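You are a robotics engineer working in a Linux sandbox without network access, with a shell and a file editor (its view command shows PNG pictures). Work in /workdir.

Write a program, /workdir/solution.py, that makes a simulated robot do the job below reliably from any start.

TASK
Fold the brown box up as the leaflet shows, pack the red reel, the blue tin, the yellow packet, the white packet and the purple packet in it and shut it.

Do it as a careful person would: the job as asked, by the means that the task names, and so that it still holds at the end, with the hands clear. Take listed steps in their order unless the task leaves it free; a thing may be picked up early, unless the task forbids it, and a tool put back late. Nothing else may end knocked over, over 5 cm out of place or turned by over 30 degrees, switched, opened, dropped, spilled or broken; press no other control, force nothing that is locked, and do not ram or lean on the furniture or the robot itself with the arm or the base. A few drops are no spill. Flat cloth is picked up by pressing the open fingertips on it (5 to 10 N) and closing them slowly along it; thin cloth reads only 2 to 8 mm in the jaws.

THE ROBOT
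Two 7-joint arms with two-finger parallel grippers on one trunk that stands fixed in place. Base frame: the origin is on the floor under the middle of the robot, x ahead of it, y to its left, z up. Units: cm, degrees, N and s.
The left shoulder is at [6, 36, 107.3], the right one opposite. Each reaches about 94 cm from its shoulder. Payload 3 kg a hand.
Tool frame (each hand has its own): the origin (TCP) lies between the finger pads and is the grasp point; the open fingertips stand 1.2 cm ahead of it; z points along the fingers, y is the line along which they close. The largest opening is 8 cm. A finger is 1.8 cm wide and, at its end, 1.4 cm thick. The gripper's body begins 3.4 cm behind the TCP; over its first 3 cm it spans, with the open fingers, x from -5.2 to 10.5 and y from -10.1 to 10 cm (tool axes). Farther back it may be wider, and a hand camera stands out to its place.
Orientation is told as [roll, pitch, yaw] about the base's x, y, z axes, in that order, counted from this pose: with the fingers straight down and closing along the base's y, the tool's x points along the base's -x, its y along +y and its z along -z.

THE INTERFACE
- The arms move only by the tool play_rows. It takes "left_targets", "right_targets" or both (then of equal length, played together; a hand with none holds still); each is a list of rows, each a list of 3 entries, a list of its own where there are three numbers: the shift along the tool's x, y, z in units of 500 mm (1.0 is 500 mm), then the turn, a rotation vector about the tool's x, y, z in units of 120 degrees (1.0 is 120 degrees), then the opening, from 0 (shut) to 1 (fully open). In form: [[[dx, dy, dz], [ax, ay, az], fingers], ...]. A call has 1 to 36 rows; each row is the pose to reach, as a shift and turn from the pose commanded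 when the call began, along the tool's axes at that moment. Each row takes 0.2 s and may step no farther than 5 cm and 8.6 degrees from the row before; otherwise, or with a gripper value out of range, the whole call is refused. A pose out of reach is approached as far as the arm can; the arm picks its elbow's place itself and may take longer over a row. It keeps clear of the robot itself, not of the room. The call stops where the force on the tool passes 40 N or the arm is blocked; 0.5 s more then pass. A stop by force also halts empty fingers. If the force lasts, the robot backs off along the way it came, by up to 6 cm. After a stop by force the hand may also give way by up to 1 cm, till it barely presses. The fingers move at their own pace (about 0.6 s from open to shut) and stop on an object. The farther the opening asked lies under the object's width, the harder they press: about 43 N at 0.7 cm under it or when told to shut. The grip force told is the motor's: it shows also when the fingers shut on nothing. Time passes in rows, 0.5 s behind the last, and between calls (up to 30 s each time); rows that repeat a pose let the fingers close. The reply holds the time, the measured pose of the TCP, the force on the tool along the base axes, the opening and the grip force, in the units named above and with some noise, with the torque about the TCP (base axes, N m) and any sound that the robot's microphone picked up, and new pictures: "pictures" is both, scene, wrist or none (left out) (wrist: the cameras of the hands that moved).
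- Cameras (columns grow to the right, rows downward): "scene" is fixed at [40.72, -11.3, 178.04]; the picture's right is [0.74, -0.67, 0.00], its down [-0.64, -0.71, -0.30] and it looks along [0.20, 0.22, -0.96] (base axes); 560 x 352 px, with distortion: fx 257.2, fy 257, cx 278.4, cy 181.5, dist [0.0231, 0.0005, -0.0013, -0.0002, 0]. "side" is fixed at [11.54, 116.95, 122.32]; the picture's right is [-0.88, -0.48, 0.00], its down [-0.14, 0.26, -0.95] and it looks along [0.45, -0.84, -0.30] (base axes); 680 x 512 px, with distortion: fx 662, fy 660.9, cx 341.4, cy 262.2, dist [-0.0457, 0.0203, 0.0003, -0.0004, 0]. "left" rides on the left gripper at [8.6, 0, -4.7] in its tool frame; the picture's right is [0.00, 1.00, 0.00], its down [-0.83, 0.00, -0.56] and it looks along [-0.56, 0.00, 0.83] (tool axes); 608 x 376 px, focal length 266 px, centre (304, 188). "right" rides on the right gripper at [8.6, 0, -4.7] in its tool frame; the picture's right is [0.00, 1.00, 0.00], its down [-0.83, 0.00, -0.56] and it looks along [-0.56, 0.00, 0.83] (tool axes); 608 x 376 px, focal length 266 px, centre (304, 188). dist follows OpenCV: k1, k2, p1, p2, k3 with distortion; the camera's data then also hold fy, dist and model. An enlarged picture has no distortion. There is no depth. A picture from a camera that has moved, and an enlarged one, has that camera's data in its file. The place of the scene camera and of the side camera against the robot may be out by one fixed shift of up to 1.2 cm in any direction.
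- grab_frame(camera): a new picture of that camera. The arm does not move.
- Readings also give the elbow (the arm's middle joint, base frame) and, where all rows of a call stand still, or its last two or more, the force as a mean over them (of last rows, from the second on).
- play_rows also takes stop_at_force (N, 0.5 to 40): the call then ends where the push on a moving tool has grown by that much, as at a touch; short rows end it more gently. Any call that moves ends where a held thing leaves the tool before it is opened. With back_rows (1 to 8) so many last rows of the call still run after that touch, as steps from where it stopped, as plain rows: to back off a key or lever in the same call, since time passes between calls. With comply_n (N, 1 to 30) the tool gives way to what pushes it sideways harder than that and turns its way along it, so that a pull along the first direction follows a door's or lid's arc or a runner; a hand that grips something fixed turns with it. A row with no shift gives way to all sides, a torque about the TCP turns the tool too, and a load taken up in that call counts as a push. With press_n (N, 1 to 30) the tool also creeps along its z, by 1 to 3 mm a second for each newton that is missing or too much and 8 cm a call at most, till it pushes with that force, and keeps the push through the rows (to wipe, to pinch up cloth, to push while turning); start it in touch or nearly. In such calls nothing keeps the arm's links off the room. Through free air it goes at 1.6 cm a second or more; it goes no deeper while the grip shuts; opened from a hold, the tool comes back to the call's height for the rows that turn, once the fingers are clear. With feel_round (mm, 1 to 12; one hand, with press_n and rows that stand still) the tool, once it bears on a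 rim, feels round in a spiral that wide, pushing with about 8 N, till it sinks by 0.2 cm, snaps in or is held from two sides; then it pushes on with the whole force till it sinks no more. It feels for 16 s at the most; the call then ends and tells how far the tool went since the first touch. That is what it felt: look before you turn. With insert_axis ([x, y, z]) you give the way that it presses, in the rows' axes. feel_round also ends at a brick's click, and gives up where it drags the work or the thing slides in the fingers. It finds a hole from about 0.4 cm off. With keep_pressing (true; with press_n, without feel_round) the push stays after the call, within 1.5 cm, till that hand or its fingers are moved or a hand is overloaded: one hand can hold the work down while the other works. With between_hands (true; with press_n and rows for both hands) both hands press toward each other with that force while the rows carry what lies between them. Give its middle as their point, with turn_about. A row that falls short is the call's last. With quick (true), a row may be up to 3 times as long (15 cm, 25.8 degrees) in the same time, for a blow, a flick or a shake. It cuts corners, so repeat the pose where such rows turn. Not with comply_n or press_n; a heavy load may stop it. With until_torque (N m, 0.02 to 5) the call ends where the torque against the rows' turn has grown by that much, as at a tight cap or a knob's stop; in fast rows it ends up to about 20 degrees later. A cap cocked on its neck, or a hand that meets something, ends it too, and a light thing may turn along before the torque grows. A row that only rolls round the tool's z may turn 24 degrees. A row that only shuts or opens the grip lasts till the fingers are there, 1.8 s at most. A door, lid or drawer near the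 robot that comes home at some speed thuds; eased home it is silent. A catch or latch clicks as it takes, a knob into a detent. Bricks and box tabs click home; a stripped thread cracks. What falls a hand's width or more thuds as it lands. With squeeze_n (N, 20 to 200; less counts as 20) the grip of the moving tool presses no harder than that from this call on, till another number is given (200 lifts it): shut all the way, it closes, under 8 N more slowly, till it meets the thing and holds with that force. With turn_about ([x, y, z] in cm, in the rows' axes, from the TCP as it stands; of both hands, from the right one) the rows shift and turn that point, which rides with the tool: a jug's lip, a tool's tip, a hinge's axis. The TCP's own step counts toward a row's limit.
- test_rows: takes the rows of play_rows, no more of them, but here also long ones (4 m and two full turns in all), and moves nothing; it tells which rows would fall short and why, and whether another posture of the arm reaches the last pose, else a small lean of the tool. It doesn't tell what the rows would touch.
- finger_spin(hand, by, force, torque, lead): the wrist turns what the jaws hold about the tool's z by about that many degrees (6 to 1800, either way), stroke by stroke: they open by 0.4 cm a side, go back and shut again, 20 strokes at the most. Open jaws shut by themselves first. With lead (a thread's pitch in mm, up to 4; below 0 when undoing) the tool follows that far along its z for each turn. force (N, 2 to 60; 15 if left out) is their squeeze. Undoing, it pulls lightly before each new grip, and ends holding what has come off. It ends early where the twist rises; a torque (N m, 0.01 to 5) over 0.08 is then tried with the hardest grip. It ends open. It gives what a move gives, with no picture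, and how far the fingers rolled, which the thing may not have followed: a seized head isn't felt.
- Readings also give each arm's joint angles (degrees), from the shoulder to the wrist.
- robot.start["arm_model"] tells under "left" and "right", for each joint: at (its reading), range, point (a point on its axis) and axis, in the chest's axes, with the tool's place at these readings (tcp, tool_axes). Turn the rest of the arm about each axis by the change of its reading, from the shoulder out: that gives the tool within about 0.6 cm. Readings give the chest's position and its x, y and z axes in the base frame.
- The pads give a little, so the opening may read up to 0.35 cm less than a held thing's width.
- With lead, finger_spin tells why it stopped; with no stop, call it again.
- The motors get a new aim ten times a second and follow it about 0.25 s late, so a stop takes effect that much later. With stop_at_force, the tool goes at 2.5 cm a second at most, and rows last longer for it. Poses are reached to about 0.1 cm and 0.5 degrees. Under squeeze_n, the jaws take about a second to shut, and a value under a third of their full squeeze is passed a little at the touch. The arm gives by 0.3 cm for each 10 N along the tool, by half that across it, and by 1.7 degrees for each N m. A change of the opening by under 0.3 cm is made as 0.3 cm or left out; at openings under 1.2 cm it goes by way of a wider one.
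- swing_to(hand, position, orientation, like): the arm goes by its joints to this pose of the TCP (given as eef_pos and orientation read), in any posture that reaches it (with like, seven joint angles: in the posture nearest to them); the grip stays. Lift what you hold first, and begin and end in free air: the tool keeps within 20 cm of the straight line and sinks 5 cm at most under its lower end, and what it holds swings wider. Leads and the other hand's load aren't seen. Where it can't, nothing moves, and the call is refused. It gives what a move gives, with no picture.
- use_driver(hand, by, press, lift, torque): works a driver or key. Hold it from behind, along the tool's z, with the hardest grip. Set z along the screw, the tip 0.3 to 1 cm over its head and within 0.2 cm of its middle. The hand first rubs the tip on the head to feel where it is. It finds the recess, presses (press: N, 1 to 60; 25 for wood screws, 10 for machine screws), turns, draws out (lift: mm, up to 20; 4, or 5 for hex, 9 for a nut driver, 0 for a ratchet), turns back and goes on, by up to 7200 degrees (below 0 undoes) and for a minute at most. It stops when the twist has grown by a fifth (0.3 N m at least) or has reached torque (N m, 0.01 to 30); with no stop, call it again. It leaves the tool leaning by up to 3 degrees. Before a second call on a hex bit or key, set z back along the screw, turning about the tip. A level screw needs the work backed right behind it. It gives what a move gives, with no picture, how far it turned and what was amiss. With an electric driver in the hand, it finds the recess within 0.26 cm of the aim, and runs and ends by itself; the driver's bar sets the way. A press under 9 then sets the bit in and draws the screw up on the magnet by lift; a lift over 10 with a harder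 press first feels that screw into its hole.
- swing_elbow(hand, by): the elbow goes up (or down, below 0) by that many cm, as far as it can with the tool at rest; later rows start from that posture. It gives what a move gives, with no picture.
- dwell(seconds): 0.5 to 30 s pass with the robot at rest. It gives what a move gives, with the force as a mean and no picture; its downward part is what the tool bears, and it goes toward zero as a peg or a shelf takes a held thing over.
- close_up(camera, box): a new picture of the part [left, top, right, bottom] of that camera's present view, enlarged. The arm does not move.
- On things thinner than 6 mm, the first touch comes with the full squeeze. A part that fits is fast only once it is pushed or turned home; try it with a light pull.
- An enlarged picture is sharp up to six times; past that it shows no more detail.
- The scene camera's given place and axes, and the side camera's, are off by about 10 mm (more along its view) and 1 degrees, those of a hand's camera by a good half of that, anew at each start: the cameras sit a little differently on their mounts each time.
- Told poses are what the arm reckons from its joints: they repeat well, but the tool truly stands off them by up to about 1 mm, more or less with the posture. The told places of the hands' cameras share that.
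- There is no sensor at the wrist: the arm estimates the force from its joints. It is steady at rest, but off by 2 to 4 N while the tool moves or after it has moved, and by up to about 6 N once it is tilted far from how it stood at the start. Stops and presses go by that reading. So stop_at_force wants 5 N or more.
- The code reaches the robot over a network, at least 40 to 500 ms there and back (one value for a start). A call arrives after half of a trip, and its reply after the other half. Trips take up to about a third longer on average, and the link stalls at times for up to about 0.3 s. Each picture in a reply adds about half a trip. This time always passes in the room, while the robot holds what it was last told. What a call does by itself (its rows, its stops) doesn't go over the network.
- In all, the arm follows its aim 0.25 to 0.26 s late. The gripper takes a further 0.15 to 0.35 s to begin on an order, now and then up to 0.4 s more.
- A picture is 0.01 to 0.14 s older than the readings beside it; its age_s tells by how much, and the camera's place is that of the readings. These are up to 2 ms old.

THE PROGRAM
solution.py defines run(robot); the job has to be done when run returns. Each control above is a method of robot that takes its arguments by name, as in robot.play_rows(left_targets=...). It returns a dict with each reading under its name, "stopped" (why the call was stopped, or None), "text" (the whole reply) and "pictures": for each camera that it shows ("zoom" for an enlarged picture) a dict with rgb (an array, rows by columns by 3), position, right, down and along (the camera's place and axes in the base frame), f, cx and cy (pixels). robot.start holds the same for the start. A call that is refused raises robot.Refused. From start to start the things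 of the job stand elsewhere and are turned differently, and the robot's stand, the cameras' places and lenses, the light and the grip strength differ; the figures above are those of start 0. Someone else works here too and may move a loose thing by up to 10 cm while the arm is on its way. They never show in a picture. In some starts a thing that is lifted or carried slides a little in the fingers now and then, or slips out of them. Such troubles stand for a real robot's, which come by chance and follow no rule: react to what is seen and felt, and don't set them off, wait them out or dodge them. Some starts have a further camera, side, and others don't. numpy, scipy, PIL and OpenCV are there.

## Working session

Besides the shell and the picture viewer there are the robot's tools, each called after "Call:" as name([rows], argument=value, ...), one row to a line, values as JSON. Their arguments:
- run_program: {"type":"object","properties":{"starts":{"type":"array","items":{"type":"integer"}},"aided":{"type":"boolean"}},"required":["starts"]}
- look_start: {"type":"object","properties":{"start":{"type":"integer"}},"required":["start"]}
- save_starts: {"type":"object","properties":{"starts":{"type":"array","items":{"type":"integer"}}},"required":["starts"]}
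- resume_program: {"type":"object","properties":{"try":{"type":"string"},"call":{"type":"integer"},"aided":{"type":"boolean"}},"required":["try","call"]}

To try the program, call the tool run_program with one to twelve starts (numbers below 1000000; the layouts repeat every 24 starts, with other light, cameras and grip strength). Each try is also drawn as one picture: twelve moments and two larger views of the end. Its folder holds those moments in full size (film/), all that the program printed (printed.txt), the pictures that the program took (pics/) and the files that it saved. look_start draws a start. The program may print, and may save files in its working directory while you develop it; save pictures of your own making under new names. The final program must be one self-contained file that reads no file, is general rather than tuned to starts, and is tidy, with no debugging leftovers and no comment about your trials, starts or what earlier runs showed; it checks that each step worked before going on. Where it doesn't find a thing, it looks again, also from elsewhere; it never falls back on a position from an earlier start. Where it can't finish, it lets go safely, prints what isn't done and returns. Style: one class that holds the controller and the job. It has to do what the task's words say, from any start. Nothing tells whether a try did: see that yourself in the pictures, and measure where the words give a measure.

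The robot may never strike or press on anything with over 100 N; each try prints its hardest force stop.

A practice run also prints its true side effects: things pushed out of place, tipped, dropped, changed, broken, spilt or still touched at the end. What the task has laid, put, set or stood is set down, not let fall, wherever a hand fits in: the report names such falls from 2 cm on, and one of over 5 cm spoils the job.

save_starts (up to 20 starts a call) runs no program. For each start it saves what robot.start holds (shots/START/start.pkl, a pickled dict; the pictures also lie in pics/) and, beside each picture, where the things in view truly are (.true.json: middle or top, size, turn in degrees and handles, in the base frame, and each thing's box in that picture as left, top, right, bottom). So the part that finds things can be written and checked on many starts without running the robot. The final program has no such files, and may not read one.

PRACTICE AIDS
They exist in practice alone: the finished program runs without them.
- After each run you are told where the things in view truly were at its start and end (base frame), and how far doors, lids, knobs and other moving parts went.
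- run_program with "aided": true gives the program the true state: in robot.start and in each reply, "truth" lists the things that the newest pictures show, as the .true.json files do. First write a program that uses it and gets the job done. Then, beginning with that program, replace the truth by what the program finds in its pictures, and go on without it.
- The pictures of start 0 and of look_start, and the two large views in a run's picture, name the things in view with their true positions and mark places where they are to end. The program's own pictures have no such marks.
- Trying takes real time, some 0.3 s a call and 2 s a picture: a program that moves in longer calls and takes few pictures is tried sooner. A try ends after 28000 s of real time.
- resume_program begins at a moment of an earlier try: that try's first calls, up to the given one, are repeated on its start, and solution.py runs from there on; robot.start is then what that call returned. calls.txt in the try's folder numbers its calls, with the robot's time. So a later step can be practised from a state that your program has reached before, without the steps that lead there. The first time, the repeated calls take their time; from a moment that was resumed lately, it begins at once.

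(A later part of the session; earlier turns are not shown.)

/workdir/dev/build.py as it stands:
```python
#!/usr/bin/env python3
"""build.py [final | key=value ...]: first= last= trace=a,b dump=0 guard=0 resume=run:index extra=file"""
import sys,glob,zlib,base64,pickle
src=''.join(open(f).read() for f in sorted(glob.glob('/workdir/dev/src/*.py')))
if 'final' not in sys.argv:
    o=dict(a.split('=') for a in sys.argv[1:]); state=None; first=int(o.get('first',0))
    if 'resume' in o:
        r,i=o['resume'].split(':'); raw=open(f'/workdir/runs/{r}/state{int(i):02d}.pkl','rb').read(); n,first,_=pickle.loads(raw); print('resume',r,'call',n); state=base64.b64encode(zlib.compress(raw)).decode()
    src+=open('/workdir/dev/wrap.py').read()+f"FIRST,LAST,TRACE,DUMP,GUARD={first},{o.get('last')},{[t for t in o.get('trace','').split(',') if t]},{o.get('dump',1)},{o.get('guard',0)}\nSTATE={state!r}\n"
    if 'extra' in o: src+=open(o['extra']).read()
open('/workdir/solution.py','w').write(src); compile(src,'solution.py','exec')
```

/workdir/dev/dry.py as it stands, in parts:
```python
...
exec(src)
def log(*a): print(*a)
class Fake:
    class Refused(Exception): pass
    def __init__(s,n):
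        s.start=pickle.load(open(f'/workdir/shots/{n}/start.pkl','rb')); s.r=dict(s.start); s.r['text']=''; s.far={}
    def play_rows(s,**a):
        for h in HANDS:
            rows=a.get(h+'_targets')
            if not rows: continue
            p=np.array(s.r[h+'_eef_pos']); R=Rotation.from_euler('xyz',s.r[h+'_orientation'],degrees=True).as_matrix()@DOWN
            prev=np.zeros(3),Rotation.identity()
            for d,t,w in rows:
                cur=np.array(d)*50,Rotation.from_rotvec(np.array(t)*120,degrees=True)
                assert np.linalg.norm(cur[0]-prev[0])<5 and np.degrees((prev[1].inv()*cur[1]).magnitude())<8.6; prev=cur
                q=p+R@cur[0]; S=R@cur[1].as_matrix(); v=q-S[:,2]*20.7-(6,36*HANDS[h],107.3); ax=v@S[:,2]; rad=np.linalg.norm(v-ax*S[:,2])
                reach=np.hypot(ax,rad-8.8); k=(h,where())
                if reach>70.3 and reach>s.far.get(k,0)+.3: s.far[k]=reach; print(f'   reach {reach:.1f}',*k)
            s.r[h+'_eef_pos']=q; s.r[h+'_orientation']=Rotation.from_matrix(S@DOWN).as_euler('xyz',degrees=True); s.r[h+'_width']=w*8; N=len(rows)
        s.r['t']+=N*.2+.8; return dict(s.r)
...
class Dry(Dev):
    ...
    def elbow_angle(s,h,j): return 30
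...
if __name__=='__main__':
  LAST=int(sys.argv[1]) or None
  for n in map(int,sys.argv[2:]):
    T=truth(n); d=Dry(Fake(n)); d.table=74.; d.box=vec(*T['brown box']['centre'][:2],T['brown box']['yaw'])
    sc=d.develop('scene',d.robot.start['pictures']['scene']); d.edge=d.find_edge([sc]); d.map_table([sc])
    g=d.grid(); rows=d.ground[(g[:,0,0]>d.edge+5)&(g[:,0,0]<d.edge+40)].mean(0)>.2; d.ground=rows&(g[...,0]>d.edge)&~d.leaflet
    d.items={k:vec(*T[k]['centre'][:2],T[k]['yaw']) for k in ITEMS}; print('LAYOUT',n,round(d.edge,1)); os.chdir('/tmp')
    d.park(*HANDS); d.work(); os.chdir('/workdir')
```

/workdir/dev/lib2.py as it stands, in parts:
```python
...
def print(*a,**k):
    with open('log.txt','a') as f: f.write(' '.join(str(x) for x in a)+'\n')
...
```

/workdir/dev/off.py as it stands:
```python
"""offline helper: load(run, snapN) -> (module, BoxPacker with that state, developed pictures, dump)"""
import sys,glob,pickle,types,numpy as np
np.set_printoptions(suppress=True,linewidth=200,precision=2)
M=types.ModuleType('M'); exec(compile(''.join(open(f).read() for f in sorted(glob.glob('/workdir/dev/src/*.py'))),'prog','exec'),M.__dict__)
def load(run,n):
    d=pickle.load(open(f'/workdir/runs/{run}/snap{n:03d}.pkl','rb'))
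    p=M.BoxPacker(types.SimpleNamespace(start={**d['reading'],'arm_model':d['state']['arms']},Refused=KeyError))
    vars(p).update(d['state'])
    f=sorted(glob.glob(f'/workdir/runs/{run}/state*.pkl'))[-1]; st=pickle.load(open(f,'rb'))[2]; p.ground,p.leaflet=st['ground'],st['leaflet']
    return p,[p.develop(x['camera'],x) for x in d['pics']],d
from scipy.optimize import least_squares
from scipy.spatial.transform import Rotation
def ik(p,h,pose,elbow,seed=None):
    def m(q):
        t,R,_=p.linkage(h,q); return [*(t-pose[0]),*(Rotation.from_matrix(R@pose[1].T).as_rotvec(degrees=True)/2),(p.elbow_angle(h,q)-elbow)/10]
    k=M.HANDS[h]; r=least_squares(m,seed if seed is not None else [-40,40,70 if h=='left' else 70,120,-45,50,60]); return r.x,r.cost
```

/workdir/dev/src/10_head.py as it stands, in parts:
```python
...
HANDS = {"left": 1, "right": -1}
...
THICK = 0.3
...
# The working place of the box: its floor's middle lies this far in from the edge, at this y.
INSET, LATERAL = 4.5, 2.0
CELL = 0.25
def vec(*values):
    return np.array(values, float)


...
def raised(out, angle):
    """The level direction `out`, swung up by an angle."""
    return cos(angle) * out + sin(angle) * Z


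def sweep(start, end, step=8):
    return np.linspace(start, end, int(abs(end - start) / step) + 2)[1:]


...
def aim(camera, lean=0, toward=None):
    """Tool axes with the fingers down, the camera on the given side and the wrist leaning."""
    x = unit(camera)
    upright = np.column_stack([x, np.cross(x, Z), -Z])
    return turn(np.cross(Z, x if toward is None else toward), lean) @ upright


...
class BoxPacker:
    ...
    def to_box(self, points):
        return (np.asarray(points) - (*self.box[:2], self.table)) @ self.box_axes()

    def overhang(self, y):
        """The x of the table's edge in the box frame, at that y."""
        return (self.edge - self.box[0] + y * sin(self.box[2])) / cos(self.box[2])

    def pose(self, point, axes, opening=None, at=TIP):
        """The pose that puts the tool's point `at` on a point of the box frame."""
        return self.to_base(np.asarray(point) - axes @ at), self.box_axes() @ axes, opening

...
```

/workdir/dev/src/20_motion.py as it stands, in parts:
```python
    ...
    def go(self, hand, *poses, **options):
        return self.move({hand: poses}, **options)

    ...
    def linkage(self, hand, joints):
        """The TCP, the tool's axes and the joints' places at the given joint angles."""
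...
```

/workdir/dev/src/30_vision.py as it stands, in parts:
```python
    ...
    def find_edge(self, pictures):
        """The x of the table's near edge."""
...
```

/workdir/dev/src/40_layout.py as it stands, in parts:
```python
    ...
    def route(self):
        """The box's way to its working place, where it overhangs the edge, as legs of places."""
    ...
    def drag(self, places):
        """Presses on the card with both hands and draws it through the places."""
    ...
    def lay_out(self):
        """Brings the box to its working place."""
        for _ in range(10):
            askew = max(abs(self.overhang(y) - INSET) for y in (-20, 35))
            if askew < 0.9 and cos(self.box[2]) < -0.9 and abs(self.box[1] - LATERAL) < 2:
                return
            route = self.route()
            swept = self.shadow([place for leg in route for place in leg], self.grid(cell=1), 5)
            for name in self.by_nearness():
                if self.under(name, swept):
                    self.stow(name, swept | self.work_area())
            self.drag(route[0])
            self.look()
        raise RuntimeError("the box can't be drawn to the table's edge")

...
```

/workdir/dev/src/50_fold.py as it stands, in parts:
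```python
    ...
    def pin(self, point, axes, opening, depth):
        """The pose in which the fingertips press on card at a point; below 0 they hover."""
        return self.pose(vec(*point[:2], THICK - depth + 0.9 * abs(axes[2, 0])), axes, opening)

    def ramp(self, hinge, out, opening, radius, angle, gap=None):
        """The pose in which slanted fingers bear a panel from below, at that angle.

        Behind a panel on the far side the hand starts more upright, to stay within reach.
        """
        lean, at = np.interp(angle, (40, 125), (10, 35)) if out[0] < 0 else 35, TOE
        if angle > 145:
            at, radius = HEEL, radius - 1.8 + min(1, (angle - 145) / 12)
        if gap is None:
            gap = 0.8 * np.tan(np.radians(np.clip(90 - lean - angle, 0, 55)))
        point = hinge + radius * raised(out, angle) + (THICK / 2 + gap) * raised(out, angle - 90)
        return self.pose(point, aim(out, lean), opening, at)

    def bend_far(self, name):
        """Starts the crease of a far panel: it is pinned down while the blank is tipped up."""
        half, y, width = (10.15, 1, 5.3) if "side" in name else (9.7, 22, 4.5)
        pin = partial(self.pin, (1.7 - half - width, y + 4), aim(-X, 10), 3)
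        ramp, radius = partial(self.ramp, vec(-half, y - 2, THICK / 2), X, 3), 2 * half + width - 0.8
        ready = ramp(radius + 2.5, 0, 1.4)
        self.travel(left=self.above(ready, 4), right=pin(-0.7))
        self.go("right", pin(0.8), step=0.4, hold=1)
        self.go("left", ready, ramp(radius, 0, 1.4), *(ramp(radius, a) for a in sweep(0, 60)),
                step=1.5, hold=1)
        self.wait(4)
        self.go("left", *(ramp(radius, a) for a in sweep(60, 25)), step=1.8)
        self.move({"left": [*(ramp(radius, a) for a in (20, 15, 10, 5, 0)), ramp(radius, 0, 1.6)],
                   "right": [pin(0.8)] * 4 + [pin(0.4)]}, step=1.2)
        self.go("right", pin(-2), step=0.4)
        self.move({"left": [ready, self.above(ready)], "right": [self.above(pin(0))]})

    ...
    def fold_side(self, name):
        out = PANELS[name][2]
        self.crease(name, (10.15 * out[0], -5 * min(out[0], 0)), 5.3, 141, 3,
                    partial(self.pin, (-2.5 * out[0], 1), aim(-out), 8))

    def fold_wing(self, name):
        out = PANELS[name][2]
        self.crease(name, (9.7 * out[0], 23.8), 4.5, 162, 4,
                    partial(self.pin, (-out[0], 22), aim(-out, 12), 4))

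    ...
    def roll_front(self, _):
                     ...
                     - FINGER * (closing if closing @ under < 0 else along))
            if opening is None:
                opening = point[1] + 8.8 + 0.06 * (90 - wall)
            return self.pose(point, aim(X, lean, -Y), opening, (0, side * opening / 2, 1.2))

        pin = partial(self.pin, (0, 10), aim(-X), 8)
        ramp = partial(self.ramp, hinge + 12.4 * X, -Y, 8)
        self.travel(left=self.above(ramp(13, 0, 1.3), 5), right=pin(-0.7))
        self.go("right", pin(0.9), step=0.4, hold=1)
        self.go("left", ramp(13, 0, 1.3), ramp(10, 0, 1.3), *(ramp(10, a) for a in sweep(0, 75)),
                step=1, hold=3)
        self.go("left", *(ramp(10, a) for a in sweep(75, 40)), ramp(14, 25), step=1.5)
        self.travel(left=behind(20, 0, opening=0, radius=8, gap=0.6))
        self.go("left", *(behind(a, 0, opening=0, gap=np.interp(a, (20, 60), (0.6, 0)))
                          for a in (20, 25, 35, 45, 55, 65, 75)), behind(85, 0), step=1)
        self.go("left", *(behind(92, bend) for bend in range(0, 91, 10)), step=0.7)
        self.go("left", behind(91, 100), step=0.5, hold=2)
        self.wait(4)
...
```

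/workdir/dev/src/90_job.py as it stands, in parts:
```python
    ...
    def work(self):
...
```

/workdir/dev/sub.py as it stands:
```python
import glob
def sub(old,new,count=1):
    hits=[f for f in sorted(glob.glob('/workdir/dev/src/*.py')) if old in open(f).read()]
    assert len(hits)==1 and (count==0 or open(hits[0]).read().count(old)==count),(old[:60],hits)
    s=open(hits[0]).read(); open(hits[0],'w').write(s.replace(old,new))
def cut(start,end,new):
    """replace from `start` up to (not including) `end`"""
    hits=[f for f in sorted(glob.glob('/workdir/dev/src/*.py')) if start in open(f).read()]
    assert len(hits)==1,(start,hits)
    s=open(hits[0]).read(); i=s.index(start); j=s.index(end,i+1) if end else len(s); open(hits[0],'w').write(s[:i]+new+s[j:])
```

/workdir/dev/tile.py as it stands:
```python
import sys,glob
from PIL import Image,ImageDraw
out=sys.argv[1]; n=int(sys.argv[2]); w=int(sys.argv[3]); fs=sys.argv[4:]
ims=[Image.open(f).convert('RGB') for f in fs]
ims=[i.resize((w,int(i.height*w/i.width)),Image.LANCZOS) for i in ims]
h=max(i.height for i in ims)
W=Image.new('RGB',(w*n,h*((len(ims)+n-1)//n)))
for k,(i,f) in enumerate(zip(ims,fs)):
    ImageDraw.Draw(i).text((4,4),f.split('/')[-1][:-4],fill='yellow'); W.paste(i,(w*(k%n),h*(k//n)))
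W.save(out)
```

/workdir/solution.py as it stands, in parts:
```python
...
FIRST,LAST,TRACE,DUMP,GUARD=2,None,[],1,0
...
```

```bash
cd /workdir; python3 - <<'E'
s=open('dev/dry.py').read()
s=s.replace("s.r['text']=''; s.far={}","s.r['text']=''; s.far={}; s.q={h:np.array([-64,28,88,132,-37,53,-43.]) for h in HANDS}; s.bad={}")
s=s.replace("            s.r[h+'_eef_pos']=q;","""                if IK:
                    def m(j):
                        t,Rj,_=s.d.linkage(h,j); return [*(t-q),*(Rotation.from_matrix(Rj@S.T).as_rotvec(degrees=True)/2),(s.d.elbow_angle(h,j)-30)/10]
                    j=s.q[h]=least_squares(m,s.q[h],method='lm',max_nfev=40).x; lo,hi=np.transpose(s.d.arms[h]['range']); mg=np.minimum(j-lo,hi-j); mg[[0,2]]=99
                    if mg.min()<min(14,s.bad.get((s.d.step,*k),(99,))[0]): s.bad[(s.d.step,*k)]=(round(mg.min()),'J%d'%(mg.argmin()+1),j.round())
            s.r[h+'_eef_pos']=q;""")
s=s.replace("  LAST=int","  IK=os.environ.get('IK'); EDGE=os.environ.get('EDGE')\n  LAST=int")
s=s.replace("d.edge=d.find_edge([sc]);","d.edge=float(EDGE or d.find_edge([sc])); d.robot.d=d; d.step='';")
s=s.replace("d.work(); os.chdir('/workdir')","d.work(); os.chdir('/workdir')\n    for k,v in d.robot.bad.items(): print('  limit',*k,*v)")
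s=s.replace("def log(*a): print(*a)","def log(*a):\n    if not str(a[0]).startswith('==') or not os.environ.get('Q'): print(*a)")
open('dev/dry.py','w').write(s)
E
cd dev; python3 - <<'E'
from sub import *
sub("pin = partial(self.pin, (1.7 - half - width, y + 4), aim(-X, 10), 3)","pin = partial(self.pin, (-half - 1.7, y + 4), aim(-X, 10), 3)")
sub('''self.go("right", pin(0.8), step=0.4, hold=1)
        self.go("left", ready''','''self.go("right", pin(0.9), step=0.4, hold=1)
        self.go("left", ready''')
sub("[pin(0.8)] * 4 + [pin(0.4)]","[pin(0.9)] * 4 + [pin(0.4)]")
E
cd ..; (Q=1 IK=1 EDGE=45 python3 dev/dry.py 0 18 > /tmp/d1.txt 2>&1 &) ; time Q=1 IK=1 EDGE=52 python3 dev/dry.py 0 9 > /tmp/d2.txt 2>&1; sleep 5; grep -v "slide\|drag " /tmp/d1.txt | cut -c1-190; grep "limit\|reach" /tmp/d2.txt | cut -c1-190
```

```text
LAYOUT 18 45.0
   #118 hands 1.0 apart, row 17/18 in roll_front
The box is folded, packed and shut.
  limit fold the far side left bend_far/travel -24 J7 [ -13.   44.   65.  150. -113.   64.  143.]
  limit fold the far side left bend_far -30 J7 [  -3.   47.   54.  146. -119.   63.  149.]
  limit fold the far side left look/look/travel -17 J7 [ -3.   5.  59. 154. -88.  32. 136.]
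  limit fold the far side right fold_side/crease 8 J2 [ -16.   91.   78.   73.  -58.   99. -124.]
  limit fold the near side left fold_side/crease/travel -33 J7 [  34.   20.   22.  147. -103.   36.  152.]
  limit fold the near side left fold_side/crease -40 J7 [  34.   30.   22.  142. -110.   40.  159.]
  limit fold the near side left look/look/travel -14 J7 [ 34.   7.  17. 149. -88.  28. 133.]
  limit fold the near front ear left fold_ear/travel 10 J4 [  37.   -7.    2.  164.   67.   12. -117.]
  limit fold the near back ear right fold_ear/travel 6 J2 [ -79.   93.   71.  163. -117.   62.   -5.]
  limit fold the near back ear right fold_ear -2 J2 [ -70.  101.   66.  151. -124.   62.   -7.]
  limit fold the near back ear right look/look/travel 6 J2 [ -72.   93.   78.  157. -111.   62.   -4.]
  limit fold the front left roll_front/travel 9 J4 [  10.   -7.    1.  165.   70.   37. -143.]
  limit fold the front left roll_front 14 J4 [  10.    8.    2.  160.   84.   34. -159.]
  limit fold the far wing left bend_far/travel -13 J7 [ 55.  37.  15. 115. -77.  41. 132.]
  limit fold the far wing left bend_far -17 J7 [ 55.  44.  14. 111. -82.  41. 136.]
  limit fold the far wing left look/look/travel -3 J7 [ 55.  26.  14. 119. -67.  42. 122.]
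  limit fold the near wing left fold_wing/crease/travel -9 J7 [ 55.  42.  17. 107. -74.  45. 128.]
  limit fold the near wing left fold_wing/crease -13 J7 [ 55.  48.  17. 104. -79.  45. 132.]
  limit fold the near wing left look/look/travel 3 J7 [ 55.  33.  13. 109. -65.  43. 116.]
  limit fold the flap right fold_flap/crease/travel 4 J2 [-114.   95.   66.  148.  -82.   63.  -63.]
  limit fold the flap right fold_flap/crease -4 J2 [-106.  103.   63.  149.  -94.   63.  -50.]
  limit fold the flap right look/look/travel 8 J2 [-112.   91.   77.  153.  -73.   63.  -56.]
   reach 70.3 right fold_side/crease/travel
   reach 70.4 right fold_side/crease
   reach 71.0 right fold_side/crease
   reach 71.3 right fold_side/crease
  limit lay the blank out right clear_table/stow/slide/slide/home_in/travel 7 J2 [ -38.   92.   80.   59. -100.   55.   26.]
  limit lay the blank out right clear_table/stow/slide/slide 1 J2 [ -34.   98.   77.   52. -100.   49.   24.]
  limit lay the blank out right clear_table/stow/park 13 J2 [ -69.   86.  100.  100. -100.   78.   34.]
  limit fold the far side left bend_far/travel -18 J7 [-193.  -41.  238.  144. -114.   55.  137.]
  limit fold the far side right bend_far/travel 11 J2 [ -14.   88.   74.   70.  -75.   82. -127.]
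  limit fold the far side right bend_far 10 J2 [ -13.   89.   73.   69.  -75.   80. -127.]
  limit fold the far side left bend_far -20 J7 [-191.  -45.  235.  142. -118.   58.  139.]
  limit fold the far side left look/look/travel -12 J7 [-191.  -14.  238.  147.  -95.   36.  131.]
  limit fold the far side right fold_side/crease/travel 8 J2 [  -3.   91.   77.   47.  -75.   88. -137.]
  limit fold the far side right fold_side/crease -1 J2 [  -1.  100.   94.   42.  -75.  111. -135.]
  limit fold the far side right look/look/travel 10 J2 [  -5.   89.   88.   49.  -75.  102. -134.]
  limit fold the near side left fold_side/crease/travel -23 J7 [-175.  -30.  223.  141. -109.   43.  142.]
  limit fold the near side left fold_side/crease -26 J7 [-175.  -41.  222.  138. -117.   50.  145.]
  limit fold the near side left look/look/travel -8 J7 [-175.  -15.  219.  141.  -94.   32.  127.]
  limit fold the far front ear right fold_ear/travel 5 J2 [ -36.   94.   80.  110.  -98.   82. -105.]
  limit fold the far front ear right fold_ear 3 J2 [ -36.   96.   79.  109. -100.   82. -106.]
  limit fold the near front ear right fold_ear/travel 5 J2 [ -36.   94.   79.  110.  -97.   81. -105.]
  limit fold the near front ear right fold_ear 3 J2 [ -36.   96.   79.  109.  -99.   81. -106.]
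  limit fold the far back ear right fold_ear/travel 8 J2 [-35.  91.  84.  82. -65.  72. -46.]
  limit fold the far back ear right fold_ear 5 J2 [-33.  94.  78.  80. -65.  67. -49.]
  limit fold the far back ear right look/look/travel 10 J2 [-39.  89.  84.  91. -65.  70. -41.]
  limit fold the near back ear right fold_ear/travel -17 J2 [ -81.  116.   73.  155. -118.   80.  -18.]
  limit fold the near back ear right fold_ear -27 J2 [ -71.  126.   72.  140. -126.   80.  -23.]
  limit fold the near back ear right look/look/travel -16 J2 [ -72.  115.   80.  148. -114.   80.  -17.]
  limit fold the front right roll_front/travel 13 J2 [ -39.   86.   75.  113.  -92.   75. -106.]
  limit fold the front right roll_front 10 J2 [ -39.   89.   74.  112.  -95.   75. -106.]
  limit fold the far wing left bend_far/travel -7 J7 [-160.  -54.  229.  109.  -98.   61.  126.]
  limit fold the far wing left bend_far -10 J7 [-158.  -60.  226.  106. -103.   61.  129.]
  limit fold the far wing left look/look/travel -2 J7 [-164.  -44.  234.  113.  -89.   61.  121.]
  limit fold the far wing right fold_wing/crease 9 J2 [ -30.   90.   77.   70.  -63.  105. -140.]
  limit fold the near wing left fold_wing/crease/travel -4 J7 [-158.  -60.  232.  102.  -99.   65.  123.]
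  limit fold the near wing right fold_wing/crease 12 J2 [ -51.   87.   74.  111.  -82.   80. -122.]
  limit fold the near wing left fold_wing/crease -6 J7 [-156.  -66.  230.   98. -104.   65.  125.]
  limit fold the near wing left look/look/travel 5 J7 [-166.  -58.  241.  101.  -96.   70.  114.]
  limit fold the flap right fold_flap/crease/travel -17 J2 [-108.  116.   73.  136.  -90.   80.  -61.]
  limit fold the flap right fold_flap/crease -24 J2 [-102.  123.   70.  138.  -99.   80.  -51.]
  limit fold the flap right look/look/travel -13 J2 [-102.  112.   83.  140.  -82.   80.  -52.]
  limit fold the back right raise_back/travel -20 J2 [-107.  119.   71.  139.  -94.   80.  -56.]
  limit fold the back right raise_back -43 J2 [ -85.  142.   68.  135. -115.   80.  -38.]
  limit fold the back right look/look/travel -28 J2 [-99. 127.  75. 142. -95.  80. -45.]
  limit pack the yellow packet right pack/park 10 J2 [-67.  89. 105. 121. -81. 103. -34.]
  limit pack the yellow packet right pack/look/look/travel 10 J2 [-137.   89.  117.  150.  -66.  102.   46.]
  limit pack the purple packet right pack/pick/home_in/travel 7 J2 [-71.  92.  88. 109. -92.  88. -45.]
  limit pack the purple packet right pack/pick -3 J2 [ -71.  102.   85.  107. -103.   88.  -46.]
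  limit pack the purple packet right pack/pick/lift -2 J2 [ -71.  101.   85.  107. -102.   88.  -46.]
  limit pack the purple packet right pack/put 0 J2 [ -71.   99.   85.  108. -100.   88.  -53.]
  limit pack the purple packet right pack/put/grip 2 J2 [-16.  97.  84.  85. -97.  83. -20.]
  limit pack the purple packet right pack/put/lift 2 J2 [-16.  97.  85.  86. -97.  85. -20.]
  limit pack the purple packet right pack/look/look/travel 0 J2 [-32.  99.  98. 103. -97. 100. -20.]
  limit pack the white packet right pack/pick/home_in/travel 0 J2 [-60.  99.  99.  98. -97. 100. -11.]
  limit pack the white packet right pack/pick 0 J2 [-46.  99.  88.  65. -97.  84.   3.]
  limit pack the white packet right pack/pick/lift 0 J2 [-47.  99.  88.  66. -97.  85.   3.]
  limit pack the white packet right pack/put 1 J2 [ -47.   98.   90.   67.  -97.   86. -160.]
  limit pack the white packet right pack/put/grip 3 J2 [ -22.   96.   82.   98.  -97.   83. -103.]
  limit pack the white packet right pack/put/lift 1 J2 [ -23.   98.   95.  101.  -97.   97. -103.]
  limit pack the white packet right pack/look/look/travel 0 J2 [-26.  99.  96. 103. -97.  98. -98.]
  limit pack the red reel right pack/park 4 J2 [-65.  95. 108. 121. -84. 108. -34.]
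  limit pack the red reel right pack/look/look/travel 4 J2 [-134.   95.  117.  149.  -69.  108.   48.]
  limit pack the blue tin right pack/park 4 J2 [-65.  95. 108. 121. -84. 108. -34.]
  limit pack the blue tin right pack/look/look/travel 4 J2 [-134.   95.  117.  149.  -69.  108.   48.]
  limit shut the box right shut/travel -13 J2 [-76. 112.  81. 127. -91.  69. -41.]
  limit shut the box right shut -19 J2 [ -57.  118.   85.  121. -100.   69.  -29.]
real	0m35.415s
user	0m32.953s
sys	0m0.212s
```

```bash
cd /workdir/dev; python3 - <<'E'
from sub import *
cut('    def ramp(','    def bend_far(','''    def ramp(self, hinge, out, opening, radius, angle, gap=None):
        """The pose in which slanted fingers bear a panel from below, at that angle.

        Behind a panel on the far side the hand starts more upright, to stay within reach.
        """
        lean = np.interp(angle, (40, 125), (10, 35)) if out[0] < 0 else 35
        camera = -X if out[0] else out
        edge = -0.9 * (camera @ out)
        if angle > 145:
            edge, radius = -edge, radius - 1.8 + min(1, (angle - 145) / 12)
        if gap is None:
            gap = 0.8 * np.tan(np.radians(np.clip(90 - lean - angle, 0, 55)))
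        point = hinge + radius * raised(out, angle) + (THICK / 2 + gap) * raised(out, angle - 90)
        return self.pose(point, aim(camera, lean, out), opening, (edge, 0, 1.2))

''')
s=open('dry.py').read()
s=s.replace("s.d.elbow_angle(h,j)-30","BoxPacker.elbow_angle(s.d,h,j)-30").replace("s.bad.get((s.d.step,*k),(99,))[0]): s.bad[(s.d.step,*k)]=(round(mg.min()),","s.bad.get((s.d.step,h),(99,))[0]): s.bad[(s.d.step,h)]=(round(mg.min()),k[1],")
open('dry.py','w').write(s)
E
cd ..; (Q=1 IK=1 EDGE=45 python3 dev/dry.py 0 18 > /tmp/d1.txt 2>&1 &) ; Q=1 IK=1 EDGE=52 python3 dev/dry.py 0 9 > /tmp/d2.txt 2>&1; sleep 5; grep -v "slide\|drag " /tmp/d1.txt | cut -c1-190; grep "limit" /tmp/d2.txt | cut -c1-190
```

```text
LAYOUT 18 45.0
   #50 hands 0.8 apart, row 36/37 in fold_side/crease
   #118 hands 1.0 apart, row 17/18 in roll_front
   #182 hands 0.8 apart, row 35/36 in fold_wing/crease
   #184 hands 0.8 apart, row 0/1 in fold_wing/crease
The box is folded, packed and shut.
  limit fold the far side left 14 look/look/travel J4 [-90.  31. 107. 160. -75.  36. -53.]
  limit fold the near side left 14 fold_side/crease/travel J4 [-79.  31. 104. 160. -85.  38. -48.]
  limit fold the near front ear left 10 fold_ear/travel J4 [-79.  30.  88. 164. -67.  12. -21.]
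  limit fold the near back ear right 11 fold_ear/travel J4 [-81.  30.  92. 163. -59.  15. -27.]
  limit fold the front left 3 roll_front/travel J4 [-100.   30.   99.  171.   19.   15. -108.]
  limit fold the back right 11 raise_back J4 [ -85.   30.   92.  163.   19.   15. -102.]
```

```bash
cd /workdir/dev; python3 - <<'E'
from sub import *
sub("partial(self.pin, (-2.5 * out[0], 1), aim(-out), 8)","partial(self.pin, (-0.5 - 3 * out[0], 1), aim(-out), 8)")
sub("partial(self.pin, (-out[0], 22), aim(-out, 12), 4)","partial(self.pin, (-0.5 - 1.5 * out[0], 22), aim(-out, 12), 4)")
E
cd ..; python3 dev/build.py trace=bend_far,crease guard=1
```

```text
(no output)
```

Call:
run_program(starts=[9,18], aided=true)

```text
start 9: the program ran to its end; ended at 670 s after 291 calls; force stops 0; side effects: none; picture: runs/054_start9/film.png
truly, at the start (base frame, cm): brown box middle [66.5, 3.1, 74.1], turned 153.0 degrees; red reel middle [76.9, 34.7, 74.9], turned -82.0 degrees; brown box inside top [66.4, 2.9, 74.3], turned 153.0 degrees; blue tin middle [93.0, 42.9, 74.9], turned 72.0 degrees; yellow packet middle [64.1, 34.8, 74.9], turned -116.0 degrees; white packet middle [90.7, -40.4, 74.8], turned -73.0 degrees; purple packet middle [64.8, -38.2, 74.9], turned -97.0 degrees; brown box left lid wing middle [66.8, -22.3, 74.1], turned to 0.0 degrees (shut 90.0, open 0.0); brown box lid middle [56.5, -16.6, 74.1], turned to -0.0 degrees (shut 90.0, open 0.0); brown box lid flap middle [51.8, -25.9, 74.1], turned to 0.0 degrees (shut 90.0, open 0.0); brown box left back ear middle [72.8, -12.7, 74.1], turned to 0.0 degrees (shut 90.0, open 0.0); brown box back wall middle [61.3, -7.0, 74.1], turned to -0.0 degrees (shut 90.0, open 0.0); brown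 box right lid wing middle [45.8, -11.6, 74.1], turned to 0.0 degrees (shut 90.0, open 0.0); brown box right back ear middle [50.0, -1.1, 74.1], turned to 0.0 degrees (shut 90.0, open 0.0); brown box left side middle [77.9, -2.7, 74.1], turned to 0.0 degrees (shut 90.0, open 0.0); brown box right side middle [55.0, 8.9, 74.1], turned to 0.0 degrees (shut 90.0, open 0.0)
truly, at the end (base frame, cm): brown box middle [55.4, 5.8, 74.1], turned 163.0 degrees; red reel middle [76.9, 34.7, 74.9], turned -82.0 degrees; brown box inside top [55.3, 5.6, 74.3], turned 163.0 degrees; blue tin middle [79.3, 44.8, 74.9], turned 74.0 degrees; yellow packet middle [64.1, 34.8, 74.9], turned -116.0 degrees; white packet middle [80.4, -44.7, 74.8], turned -71.0 degrees; purple packet middle [65.4, -40.5, 74.9], turned -97.0 degrees; brown box inner wall middle [58.1, 14.7, 79.9], turned to 69.3 degrees (shut 90.0, open 0.0); brown box wall top middle [58.8, 17.1, 78.7], turned to 39.2 degrees (shut 90.0, open 0.0); brown box front wall middle [58.4, 15.6, 76.3], turned to 52.5 degrees (shut 90.0, open 0.0); brown box right front ear middle [50.5, 16.3, 77.2], turned to 83.8 degrees (shut 90.0, open 0.0); brown box left front ear middle [65.2, 11.7, 77.3], turned to 85.7 degrees (shut 90.0, open 0.0); brown box left lid wing middle [60.0, -19.2, 74.6], turned to 1.2 degrees (shut 90.0, open 0.0); brown box right side middle [45.2, 8.8, 76.8], turned to 80.8 degrees (shut 90.0, open 0.0); brown box lid flap middle [45.9, -25.3, 74.7], turned to 0.3 degrees (shut 90.0, open 0.0); brown box left side middle [65.5, 2.7, 76.8], turned to 80.3 degrees (shut 90.0, open 0.0)
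truly, parts that move: brown box left lid wing turns from 90 (shut) to 0 (open) degrees: 0 at the start, 0 to 10.4 on the way, 1.2 at the end; brown box lid turns from 90 (shut) to 0 (open) degrees: -0 at the start, -1.7 to 1 on the way, 1 at the end; brown box lid flap turns from 90 (shut) to 0 (open) degrees: 0 at the start, 0 to 0.3 on the way, 0.3 at the end; brown box left back ear turns from 90 (shut) to 0 (open) degrees: 0 at the start, -3.3 to 162.3 on the way, 95.8 at the end; brown box back wall turns from 90 (shut) to 0 (open) degrees: -0 at the start, -0 to 16 on the way, 1.3 at the end; brown box right lid wing turns from 90 (shut) to 0 (open) degrees: 0 at the start, 0 to 0 on the way, -0 at the end; brown box right back ear turns from 90 (shut) to 0 (open) degrees: 0 at the start, -4 to 161.6 on the way, 94.9 at the end; brown box left side turns from 90 (shut) to 0 (open) degrees: 0 at the start, 0 to 136.2 on the way, 80.3 at the end
Stopped: dev: front at 52.5. Not done: fold the front, fold the far wing, fold the far wing, fold the near wing, fold the flap, fold the back, pack the yellow packet, pack the purple packet, pack the white packet, pack the red reel, pack the blue tin, shut the box, push the box onto the table

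start 18: the program ran to its end; ended at 389 s after 194 calls; force stops 1, the hardest at 40 N; side effects: none; picture: runs/054_start18/film.png
truly, at the start (base frame, cm): brown box middle [62.7, -2.3, 74.1], turned 174.0 degrees; red reel middle [55.1, 31.9, 74.9], turned 101.0 degrees; brown box inside top [62.7, -2.5, 74.3], turned 174.0 degrees; blue tin middle [82.2, 17.5, 74.9], turned 138.0 degrees; yellow packet middle [85.5, 4.7, 74.9], turned -98.0 degrees; white packet middle [63.6, -46.1, 74.8], turned -78.0 degrees; purple packet middle [74.8, -43.0, 74.9], turned 38.0 degrees; brown box lid middle [60.4, -24.3, 74.1], turned to 0.0 degrees (shut 90.0, open 0.0); brown box inner wall middle [64.5, 14.8, 74.1], turned to -0.0 degrees (shut 90.0, open 0.0); brown box wall top middle [64.2, 11.9, 74.1], turned to -0.0 degrees (shut 90.0, open 0.0); brown box front wall middle [63.8, 9.0, 74.1], turned to -0.0 degrees (shut 90.0, open 0.0); brown box lid flap middle [59.3, -34.6, 74.1], turned to 0.0 degrees (shut 90.0, open 0.0); brown box right front ear middle [51.1, 10.2, 74.1], turned to -0.0 degrees (shut 90.0, open 0.0); brown box back wall middle [61.5, -13.6, 74.1], turned to -0.0 degrees (shut 90.0, open 0.0); brown box right lid wing middle [48.7, -23.5, 74.1], turned to 0.0 degrees (shut 90.0, open 0.0); brown box left lid wing middle [72.1, -25.9, 74.1], turned to 0.0 degrees (shut 90.0, open 0.0)
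truly, at the end (base frame, cm): brown box middle [51.4, 2.0, 74.2], turned 180.0 degrees; red reel middle [60.3, 29.2, 74.9], turned 101.0 degrees; brown box inside top [51.4, 1.8, 74.3], turned 180.0 degrees; blue tin middle [79.0, 16.9, 74.9], turned 138.0 degrees; yellow packet middle [74.3, 24.9, 74.9], turned -95.0 degrees; white packet middle [63.6, -46.1, 74.8], turned -78.0 degrees; purple packet middle [74.8, -43.0, 74.9], turned 38.0 degrees; brown box inner wall middle [51.5, 19.2, 74.2], turned to 0.1 degrees (shut 90.0, open 0.0); brown box lid middle [51.3, -20.1, 74.2], turned to -0.5 degrees (shut 90.0, open 0.0); brown box wall top middle [51.5, 16.3, 74.2], turned to 0.0 degrees (shut 90.0, open 0.0); brown box front wall middle [51.5, 13.3, 74.2], turned to -0.1 degrees (shut 90.0, open 0.0); brown box left front ear middle [59.3, 10.6, 77.3], turned to 84.0 degrees (shut 90.0, open 0.0); brown box right front ear middle [43.7, 10.6, 77.4], turned to 85.0 degrees (shut 90.0, open 0.0); brown box left lid wing middle [63.1, -20.6, 74.2], turned to 1.4 degrees (shut 90.0, open 0.0); brown box lid flap middle [51.2, -30.5, 74.2], turned to 0.2 degrees (shut 90.0, open 0.0); brown box back wall middle [51.4, -9.3, 74.2], turned to 0.4 degrees (shut 90.0, open 0.0)
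truly, parts that move: brown box lid turns from 90 (shut) to 0 (open) degrees: 0 at the start, -1 to 0.1 on the way, -0.5 at the end; brown box inner wall turns from 90 (shut) to 0 (open) degrees: -0 at the start, -0.1 to 0.1 on the way, 0.1 at the end; brown box wall top turns from 90 (shut) to 0 (open) degrees: -0 at the start, -0.1 to 0.1 on the way, 0 at the end; brown box front wall turns from 90 (shut) to 0 (open) degrees: -0 at the start, -0.1 to 0.1 on the way, -0.1 at the end; brown box lid flap turns from 90 (shut) to 0 (open) degrees: 0 at the start, 0 to 0.3 on the way, 0.2 at the end; brown box right front ear turns from 90 (shut) to 0 (open) degrees: -0 at the start, -3.7 to 145.6 on the way, 85 at the end; brown box back wall turns from 90 (shut) to 0 (open) degrees: -0 at the start, -0.1 to 17.2 on the way, 0.4 at the end; brown box right lid wing turns from 90 (shut) to 0 (open) degrees: 0 at the start, 0 to 0.1 on the way, 0 at the end
Stopped: a hand was stopped. Not done: fold the near back ear, fold the front, fold the far wing, fold the far wing, fold the near wing, fold the flap, fold the back, pack the yellow packet, pack the purple packet, pack the white packet, pack the red reel, pack the blue tin, shut the box, push the box onto the table
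```

```bash
cd /workdir; sed -n '/== 2/,$p' runs/054_start9/log.txt | grep -v "^  #[0-9]* t[0-9]* [lr]\[.*0 $" | cut -c1-170; echo; sed -n '/== 2/,$p' runs/054_start18/log.txt | grep  "look\|==\|!\|WITH\|force\|apart" | cut -c1-200
```

```text
== 2 fold the far side (call 96, t 225)
  #102 t243 l[ 3.2 -1.  21.1] F[ 5. -2. -3.] w3.1 [60.9, 2.0, 83.6] 179.0 57 BaWa=16 lLiWi=10 lSi=47 rSi=8
  #104 t248  [60.9, 2.0, 83.6] 179.0 57 
  #106 t252 l[13.4 -1.   9.5] F[ 2. -1. -0.] w3.1 [57.0, 2.0, 78.3] 179.0 24 BaWa=7 lLiWi=3 lSi=24 rSi=2
  #108 t256 l[15.4 -1.  -2.1] F[ 2. -2.  1.] w3.1 r[-12.1   4.9   0.4] F[-2. -1.  4.] w3.1 [56.4, 2.0, 76.4] 179.0 13 BaWa=4 lLiWi=2 lSi=13 rSi=1
  #110 t258 r[-12.    5.    2.5] F[ 2.  0. -2.] w3.1 [56.1, 2.0, 74.1] 179.0 0 BaWa=2 lSi=19
  #116 t267 look [ 56.2    2.09 179.16] n334 [56.1, 2.0, 74.1] 179.0 0 
== 3 fold the far side (call 116, t 267)
  #122 t284 r[-7.7  4.9  2.8] F[-0.  0.  3.] w3.0 [56.2, 1.8, 74.1] 179.0 0 lBaEa=-2 lFrEa=-2 lSi=136
  #124 t290  [56.2, 1.8, 74.1] 179.0 0 
  #126 t294 r[-13.2   5.    3.9] F[ 2. -0. -0.] w2.9 [56.2, 1.8, 74.1] 179.0 0 lBaEa=-1 lFrEa=-1 lSi=80
  #132 t302 look [ 56.29   1.92 178.9 ] n413 [56.2, 1.8, 74.1] 179.0 0 Li=-1
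== 4 fold the near side (call 132, t 302)
  #141 t318 look [ 55.87   1.95 179.73] n417 [55.8, 1.9, 74.2] 180.0 0 BaWa=0 Li=-0
  #147 t337 l[7.9 0.1 3.2] F[ 6. -1.  3.] w3.1 [55.9, 1.9, 74.1] 180.0 0 rSi=130
  #149 t339 l[7.6 0.  2.9] F[4. 1. 5.] w3.1 [55.9, 1.9, 74.1] 180.0 0 rBaEa=-3 rFrEa=-3 rSi=136
  #151 t345  [55.9, 2.0, 74.1] 180.0 0 
  #153 t349 l[12.9 -0.   3.7] F[ 2. -1. -0.] w3.1 [55.9, 2.0, 74.1] 180.0 0 rBaEa=-1 rFrEa=-1 rSi=80
  #159 t357 look [ 56.     2.01 179.7 ] n349 [55.9, 1.9, 74.1] 180.0 0 
== 5 fold the far front ear (call 159, t 357)
  #175 t394 look [ 56.02   2.13 179.87] n354 [55.9, 2.0, 74.1] 180.0 0 lFrEa=86 lSi=78
== 6 fold the near front ear (call 175, t 394)
  #191 t432 look [ 56.13   2.19 179.76] n363 [56.0, 2.1, 74.1] 180.0 0 rFrEa=84 rSi=78
== 7 fold the far back ear (call 191, t 432)
  #208 t472 look [ 56.19   2.15 179.75] n371 [56.1, 2.1, 74.2] 180.0 0 lBaEa=96
== 8 fold the near back ear (call 208, t 472)
  #225 t512 look [ 56.28   2.13 179.93] n380 [56.2, 2.0, 74.1] -180.0 0 rBaEa=95 rSi=79
== 9 fold the front (call 225, t 512)
   #234 hands 1.0 apart, row 17/18 in roll_front
   #246 ! roll_front: stopped in row 4 (left hand): the held thing left the tool; the commanded pose is now the measured one
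   #248 ! roll_front: stopped in row 3 (left hand): the held thing left the tool; the commanded pose is now the measured one
   #250 ! roll_front/latch_front: stopped in row 4 (left hand): the held thing left the tool; the commanded pose is now the measured one
   #257 ! roll_front/latch_front: stopped in row 4 (left hand): the held thing left the tool; the commanded pose is now the measured one
   #265 ! roll_front/latch_front: stopped in row 4 (left hand): the held thing left the tool; the commanded pose is now the measured one
   #273 ! roll_front/latch_front: stopped in row 5 (left hand): the held thing left the tool; the commanded pose is now the measured one
   #280 ! roll_front/latch_front/lift: stopped in row 5 (left hand): the held thing left the tool; the commanded pose is now the measured one
   search_box 26
  #286 t662 look [ 56.08   7.5  162.77] n164 [55.4, 5.8, 74.1] 163.0 0 BaWa=1 FrWa=52 InWa=69 lSi=80 Li=1 rSi=81 WaTo=39
  #286 WITHDRAW dev: front at 52.5 ['work', 'f', 'fold']
  #287 t662  [55.4, 5.8, 74.1] 163.0 0 
END call 291 t 670

== 2 fold the far side (call 78, t 164)
  #101 t206 look [ 51.23   2.07 179.64] n262 [51.1, 2.0, 74.1] 179.0 0 
== 3 fold the far side (call 101, t 206)
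  #119 t239 look [ 51.19   2.02 179.2 ] n325 [51.1, 1.9, 74.1] 179.0 0 
== 4 fold the near side (call 119, t 239)
  #137 t272 look [ 51.35   2.07 179.47] n251 [51.3, 2.0, 74.1] 179.0 0 Li=-1
== 5 fold the far front ear (call 137, t 272)
  #153 t305 look [ 51.35   2.09 179.45] n349 [51.3, 2.0, 74.1] 179.0 0 BaWa=0 lFrEa=84 lSi=78
== 6 fold the near front ear (call 153, t 305)
  #169 t339 look [ 51.39   2.11 179.46] n349 [51.3, 2.0, 74.1] 179.0 0 rFrEa=85 rSi=78
== 7 fold the far back ear (call 169, t 339)
  #186 t374 look [ 51.45   2.04 179.47] n367 [51.4, 1.9, 74.1] 179.0 0 lBaEa=94
== 8 fold the near back ear (call 186, t 374)
   #189 ! lay_out/drag: stopped in row 5 (left hand): the force on the tool passed its limit at 40 N (the readings are from after the stop); the commanded pose is now the measured one
  #189 WITHDRAW a hand was stopped ['f', 'fold', 'fold', 'lay_out', 'drag', 'move']
```

```bash
cd /workdir; tail -9 runs/054_start18/calls.txt | tr '\n' ';'; ls runs/054_start18/pics | tail -3; cd dev; python3 - <<'E'
from off import *
import glob,cv2
n=len(glob.glob('/workdir/runs/054_start18/snap*.pkl'))
p,P,d=load('054_start18',n)
rec=[]
p.travel=lambda **k:print({h:(p.to_box(v[0]).round(1),v[1][:,0].round(2)) for h,v in k.items()}); p.move=lambda *a,**k:None
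p.box=M.vec(51.45,2.04,179.47); print(p.angles); r=p.route(); print(r[0][0],r[0][-1]); p.drag(r[0])
E
cd ..; python3 dev/tile.py /tmp/a.png 2 800 runs/054_start18/film/11* runs/054_start18/pics/$(ls runs/054_start18/pics | grep png | tail -1)
```

```text
186 374.7 s grab_frame;187 377.3 s play_rows;188 379.3 s play_rows;189 380.7 s play_rows;190 380.8 s grab_frame;191 382.7 s play_rows;192 385.1 s play_rows;193 386.9 s play_rows;194 389.3 s play_rows;212_right.png
216_scene.json
216_scene.png
{'far side': 80, 'near side': 80, 'far front ear': 84, 'near front ear': 84, 'far back ear': 98}
[ 51.45   2.04 179.47] [ 50.68   2.   180.03]
{'left': (array([ -0. , -17. ,   2.5]), array([-0.04,  1.  ,  0.  ])), 'right': (array([-2. , 23. ,  2.5]), array([ 0.04, -1.  ,  0.  ]))}
```

View /tmp/a.png

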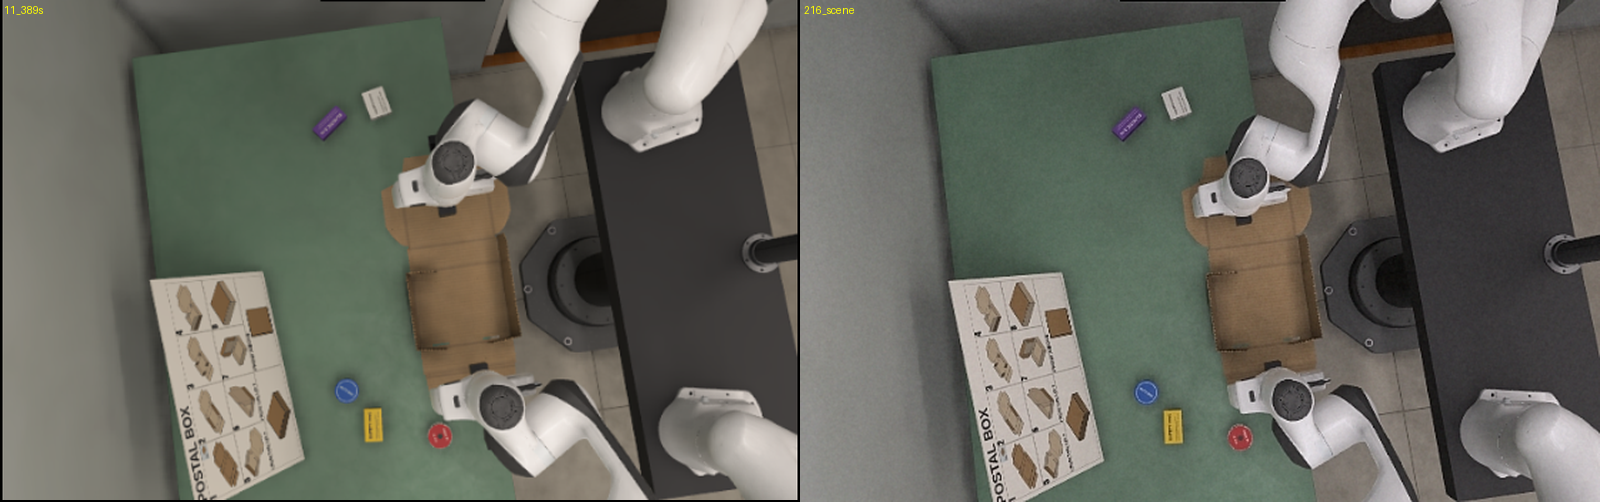

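```bash
cd /workdir; cd dev; python3 - <<'E'
from sub import *
sub("INSET, LATERAL = 4.5, 2.0","INSET, LATERAL = 4.3, 2.0")
sub('''            askew = max(abs(self.overhang(y) - INSET) for y in (-20, 35))
            if askew < 0.9 and''','''            askew = max(abs(self.overhang(y) - INSET) for y in (-10, 33))
            if askew < 1.2 and''')
sub('''self.go("right", pin(0.9), step=0.4, hold=1)
        self.go("left", ready''','''self.go("right", pin(1.3), step=0.4, hold=1)
        self.go("left", ready''')
sub("[pin(0.9)] * 4 + [pin(0.4)]","[pin(1.3)] * 2 + [pin(0.9), pin(0.6), pin(0.4)]")
sub("for a in sweep(0, 60))","for a in sweep(0, 63))")
sub("for a in sweep(60, 25))","for a in sweep(63, 25))")
E
cd ..; cat dev/s4.py | head -60; python3 dev/build.py resume=054_start9:9 last=10 trace=roll_front
```

```text
def front(d,push='left',hold='right',x=0.):
    t=-Y; h=V(x,-8.65,.15); RH=aim(-X); hp=d.P((0,10,.3),RH,8)
    f=Flap(d,(12.4,-8.65,.15),t,10.0); a=f.at(0,1.3,13)
    d.transit(**{push:d.over(a,5),hold:d.over(hp,2.2)}); press(d,hold,(0,10),RH,.9); d.st(hold)
    d.go(push,a,f.at(0,1.3),*f.arc(0,75),step=1,hold=3)
    d.go(push,*f.arc(75,40),f.at(25,r=14),step=1.5); d.tr('rest')
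    R0=aim(X); k=np.sign(R0[:,1]@Y)
    def dirn(a): return cos(a)*t+sin(a)*Z
    def G(t1,ph,roll,w,r=4.5,off=0):
        e=dirn(t1+ph); n=dirn(t1+ph-90); yh=cos(roll)*Y+sin(roll)*Z
        p=h+5.31*dirn(t1)+.67*dirn(t1+np.clip(ph-13,ph/2,90))+r*e+(.15+off)*n-1.18*(yh if yh@n<0 else e)
        if w is None: w=p[1]+8.8+(90-t1)*.06
        return d.P(p,aim(X,t,roll),w,(0,k*w/2,1.2))
    pad=lambda:(0,k*d.last[push+'_width']/2,1.2)
    d.transit(**{push:G(20,0,25,0,8,.6)})
    d.go(push,G(20,0,25,0,4.5,.6),*[G(v,0,25,0,4.5,np.interp(v,[20,60],[.6,0])) for v in range(25,76,10)],G(85,0,25,5.5),step=1); d.st(push,85,pad()); d.tr()
    T1=lambda ph:np.interp(ph,[0,35,80,110,140,180],[90,92,79,79,85,90]); RO=lambda ph:np.interp(ph,[95,125],[25,0])
    def seg(a,b,w,**k):
        d.go(push,*[G(T1(v),v,RO(v),w) for v in np.linspace(a,b,int((b-a)/8)+2)],step=.6,hold=1); d.st(push,b,pad()); d.tr()
    def to(t1,ph,roll=25,w=5.5,r=4.5,**k): d.go(push,G(t1,ph,roll,w,r),step=.5,hold=2); d.st(push,(t1,ph),pad()); d.tr()
    d.go(push,*[G(92,v,25,5.5) for v in range(0,91,10)],step=.7); to(91,100)
    d.r.dwell(seconds=4); d.n+=1; d.tr()
    to(86,85); to(80,75); to(72,65); d.zoom('side',d.W([0,-5,5]),35)
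    to(72,80); to(72,95); to(75,110); d.zoom('side',d.W([0,-5,5]),35)
    p=d.cmd[hold][0]; d.go(hold,(p+1.5*Z,None,None),(p+6*Z+d.B@Y*2,None,None),(p+10*Z+d.B@Y*12,None,None)); d.tr('alone')
    to(80,118,12); to(82,125,0); d.zoom('side',d.W([0,-5,4]),35)
    for a,b in((125,140),(140,155),(155,170)): seg(a,b,None)
    d.zoom('side',d.W([0,-5,4]),35)
    d.go(push,d.P((x,-8.32,2.3),R0,.5),step=.5,hold=3); d.st(push,'pinch'); d.tr(); print(d.last['text'][-300:])
    d.go(push,(None,None,3),hold=3); d.go(push,d.up(push)); d.tr('free'); d.zoom('side',d.W([0,0,4]),45)
resume 054_start9 call 225
```

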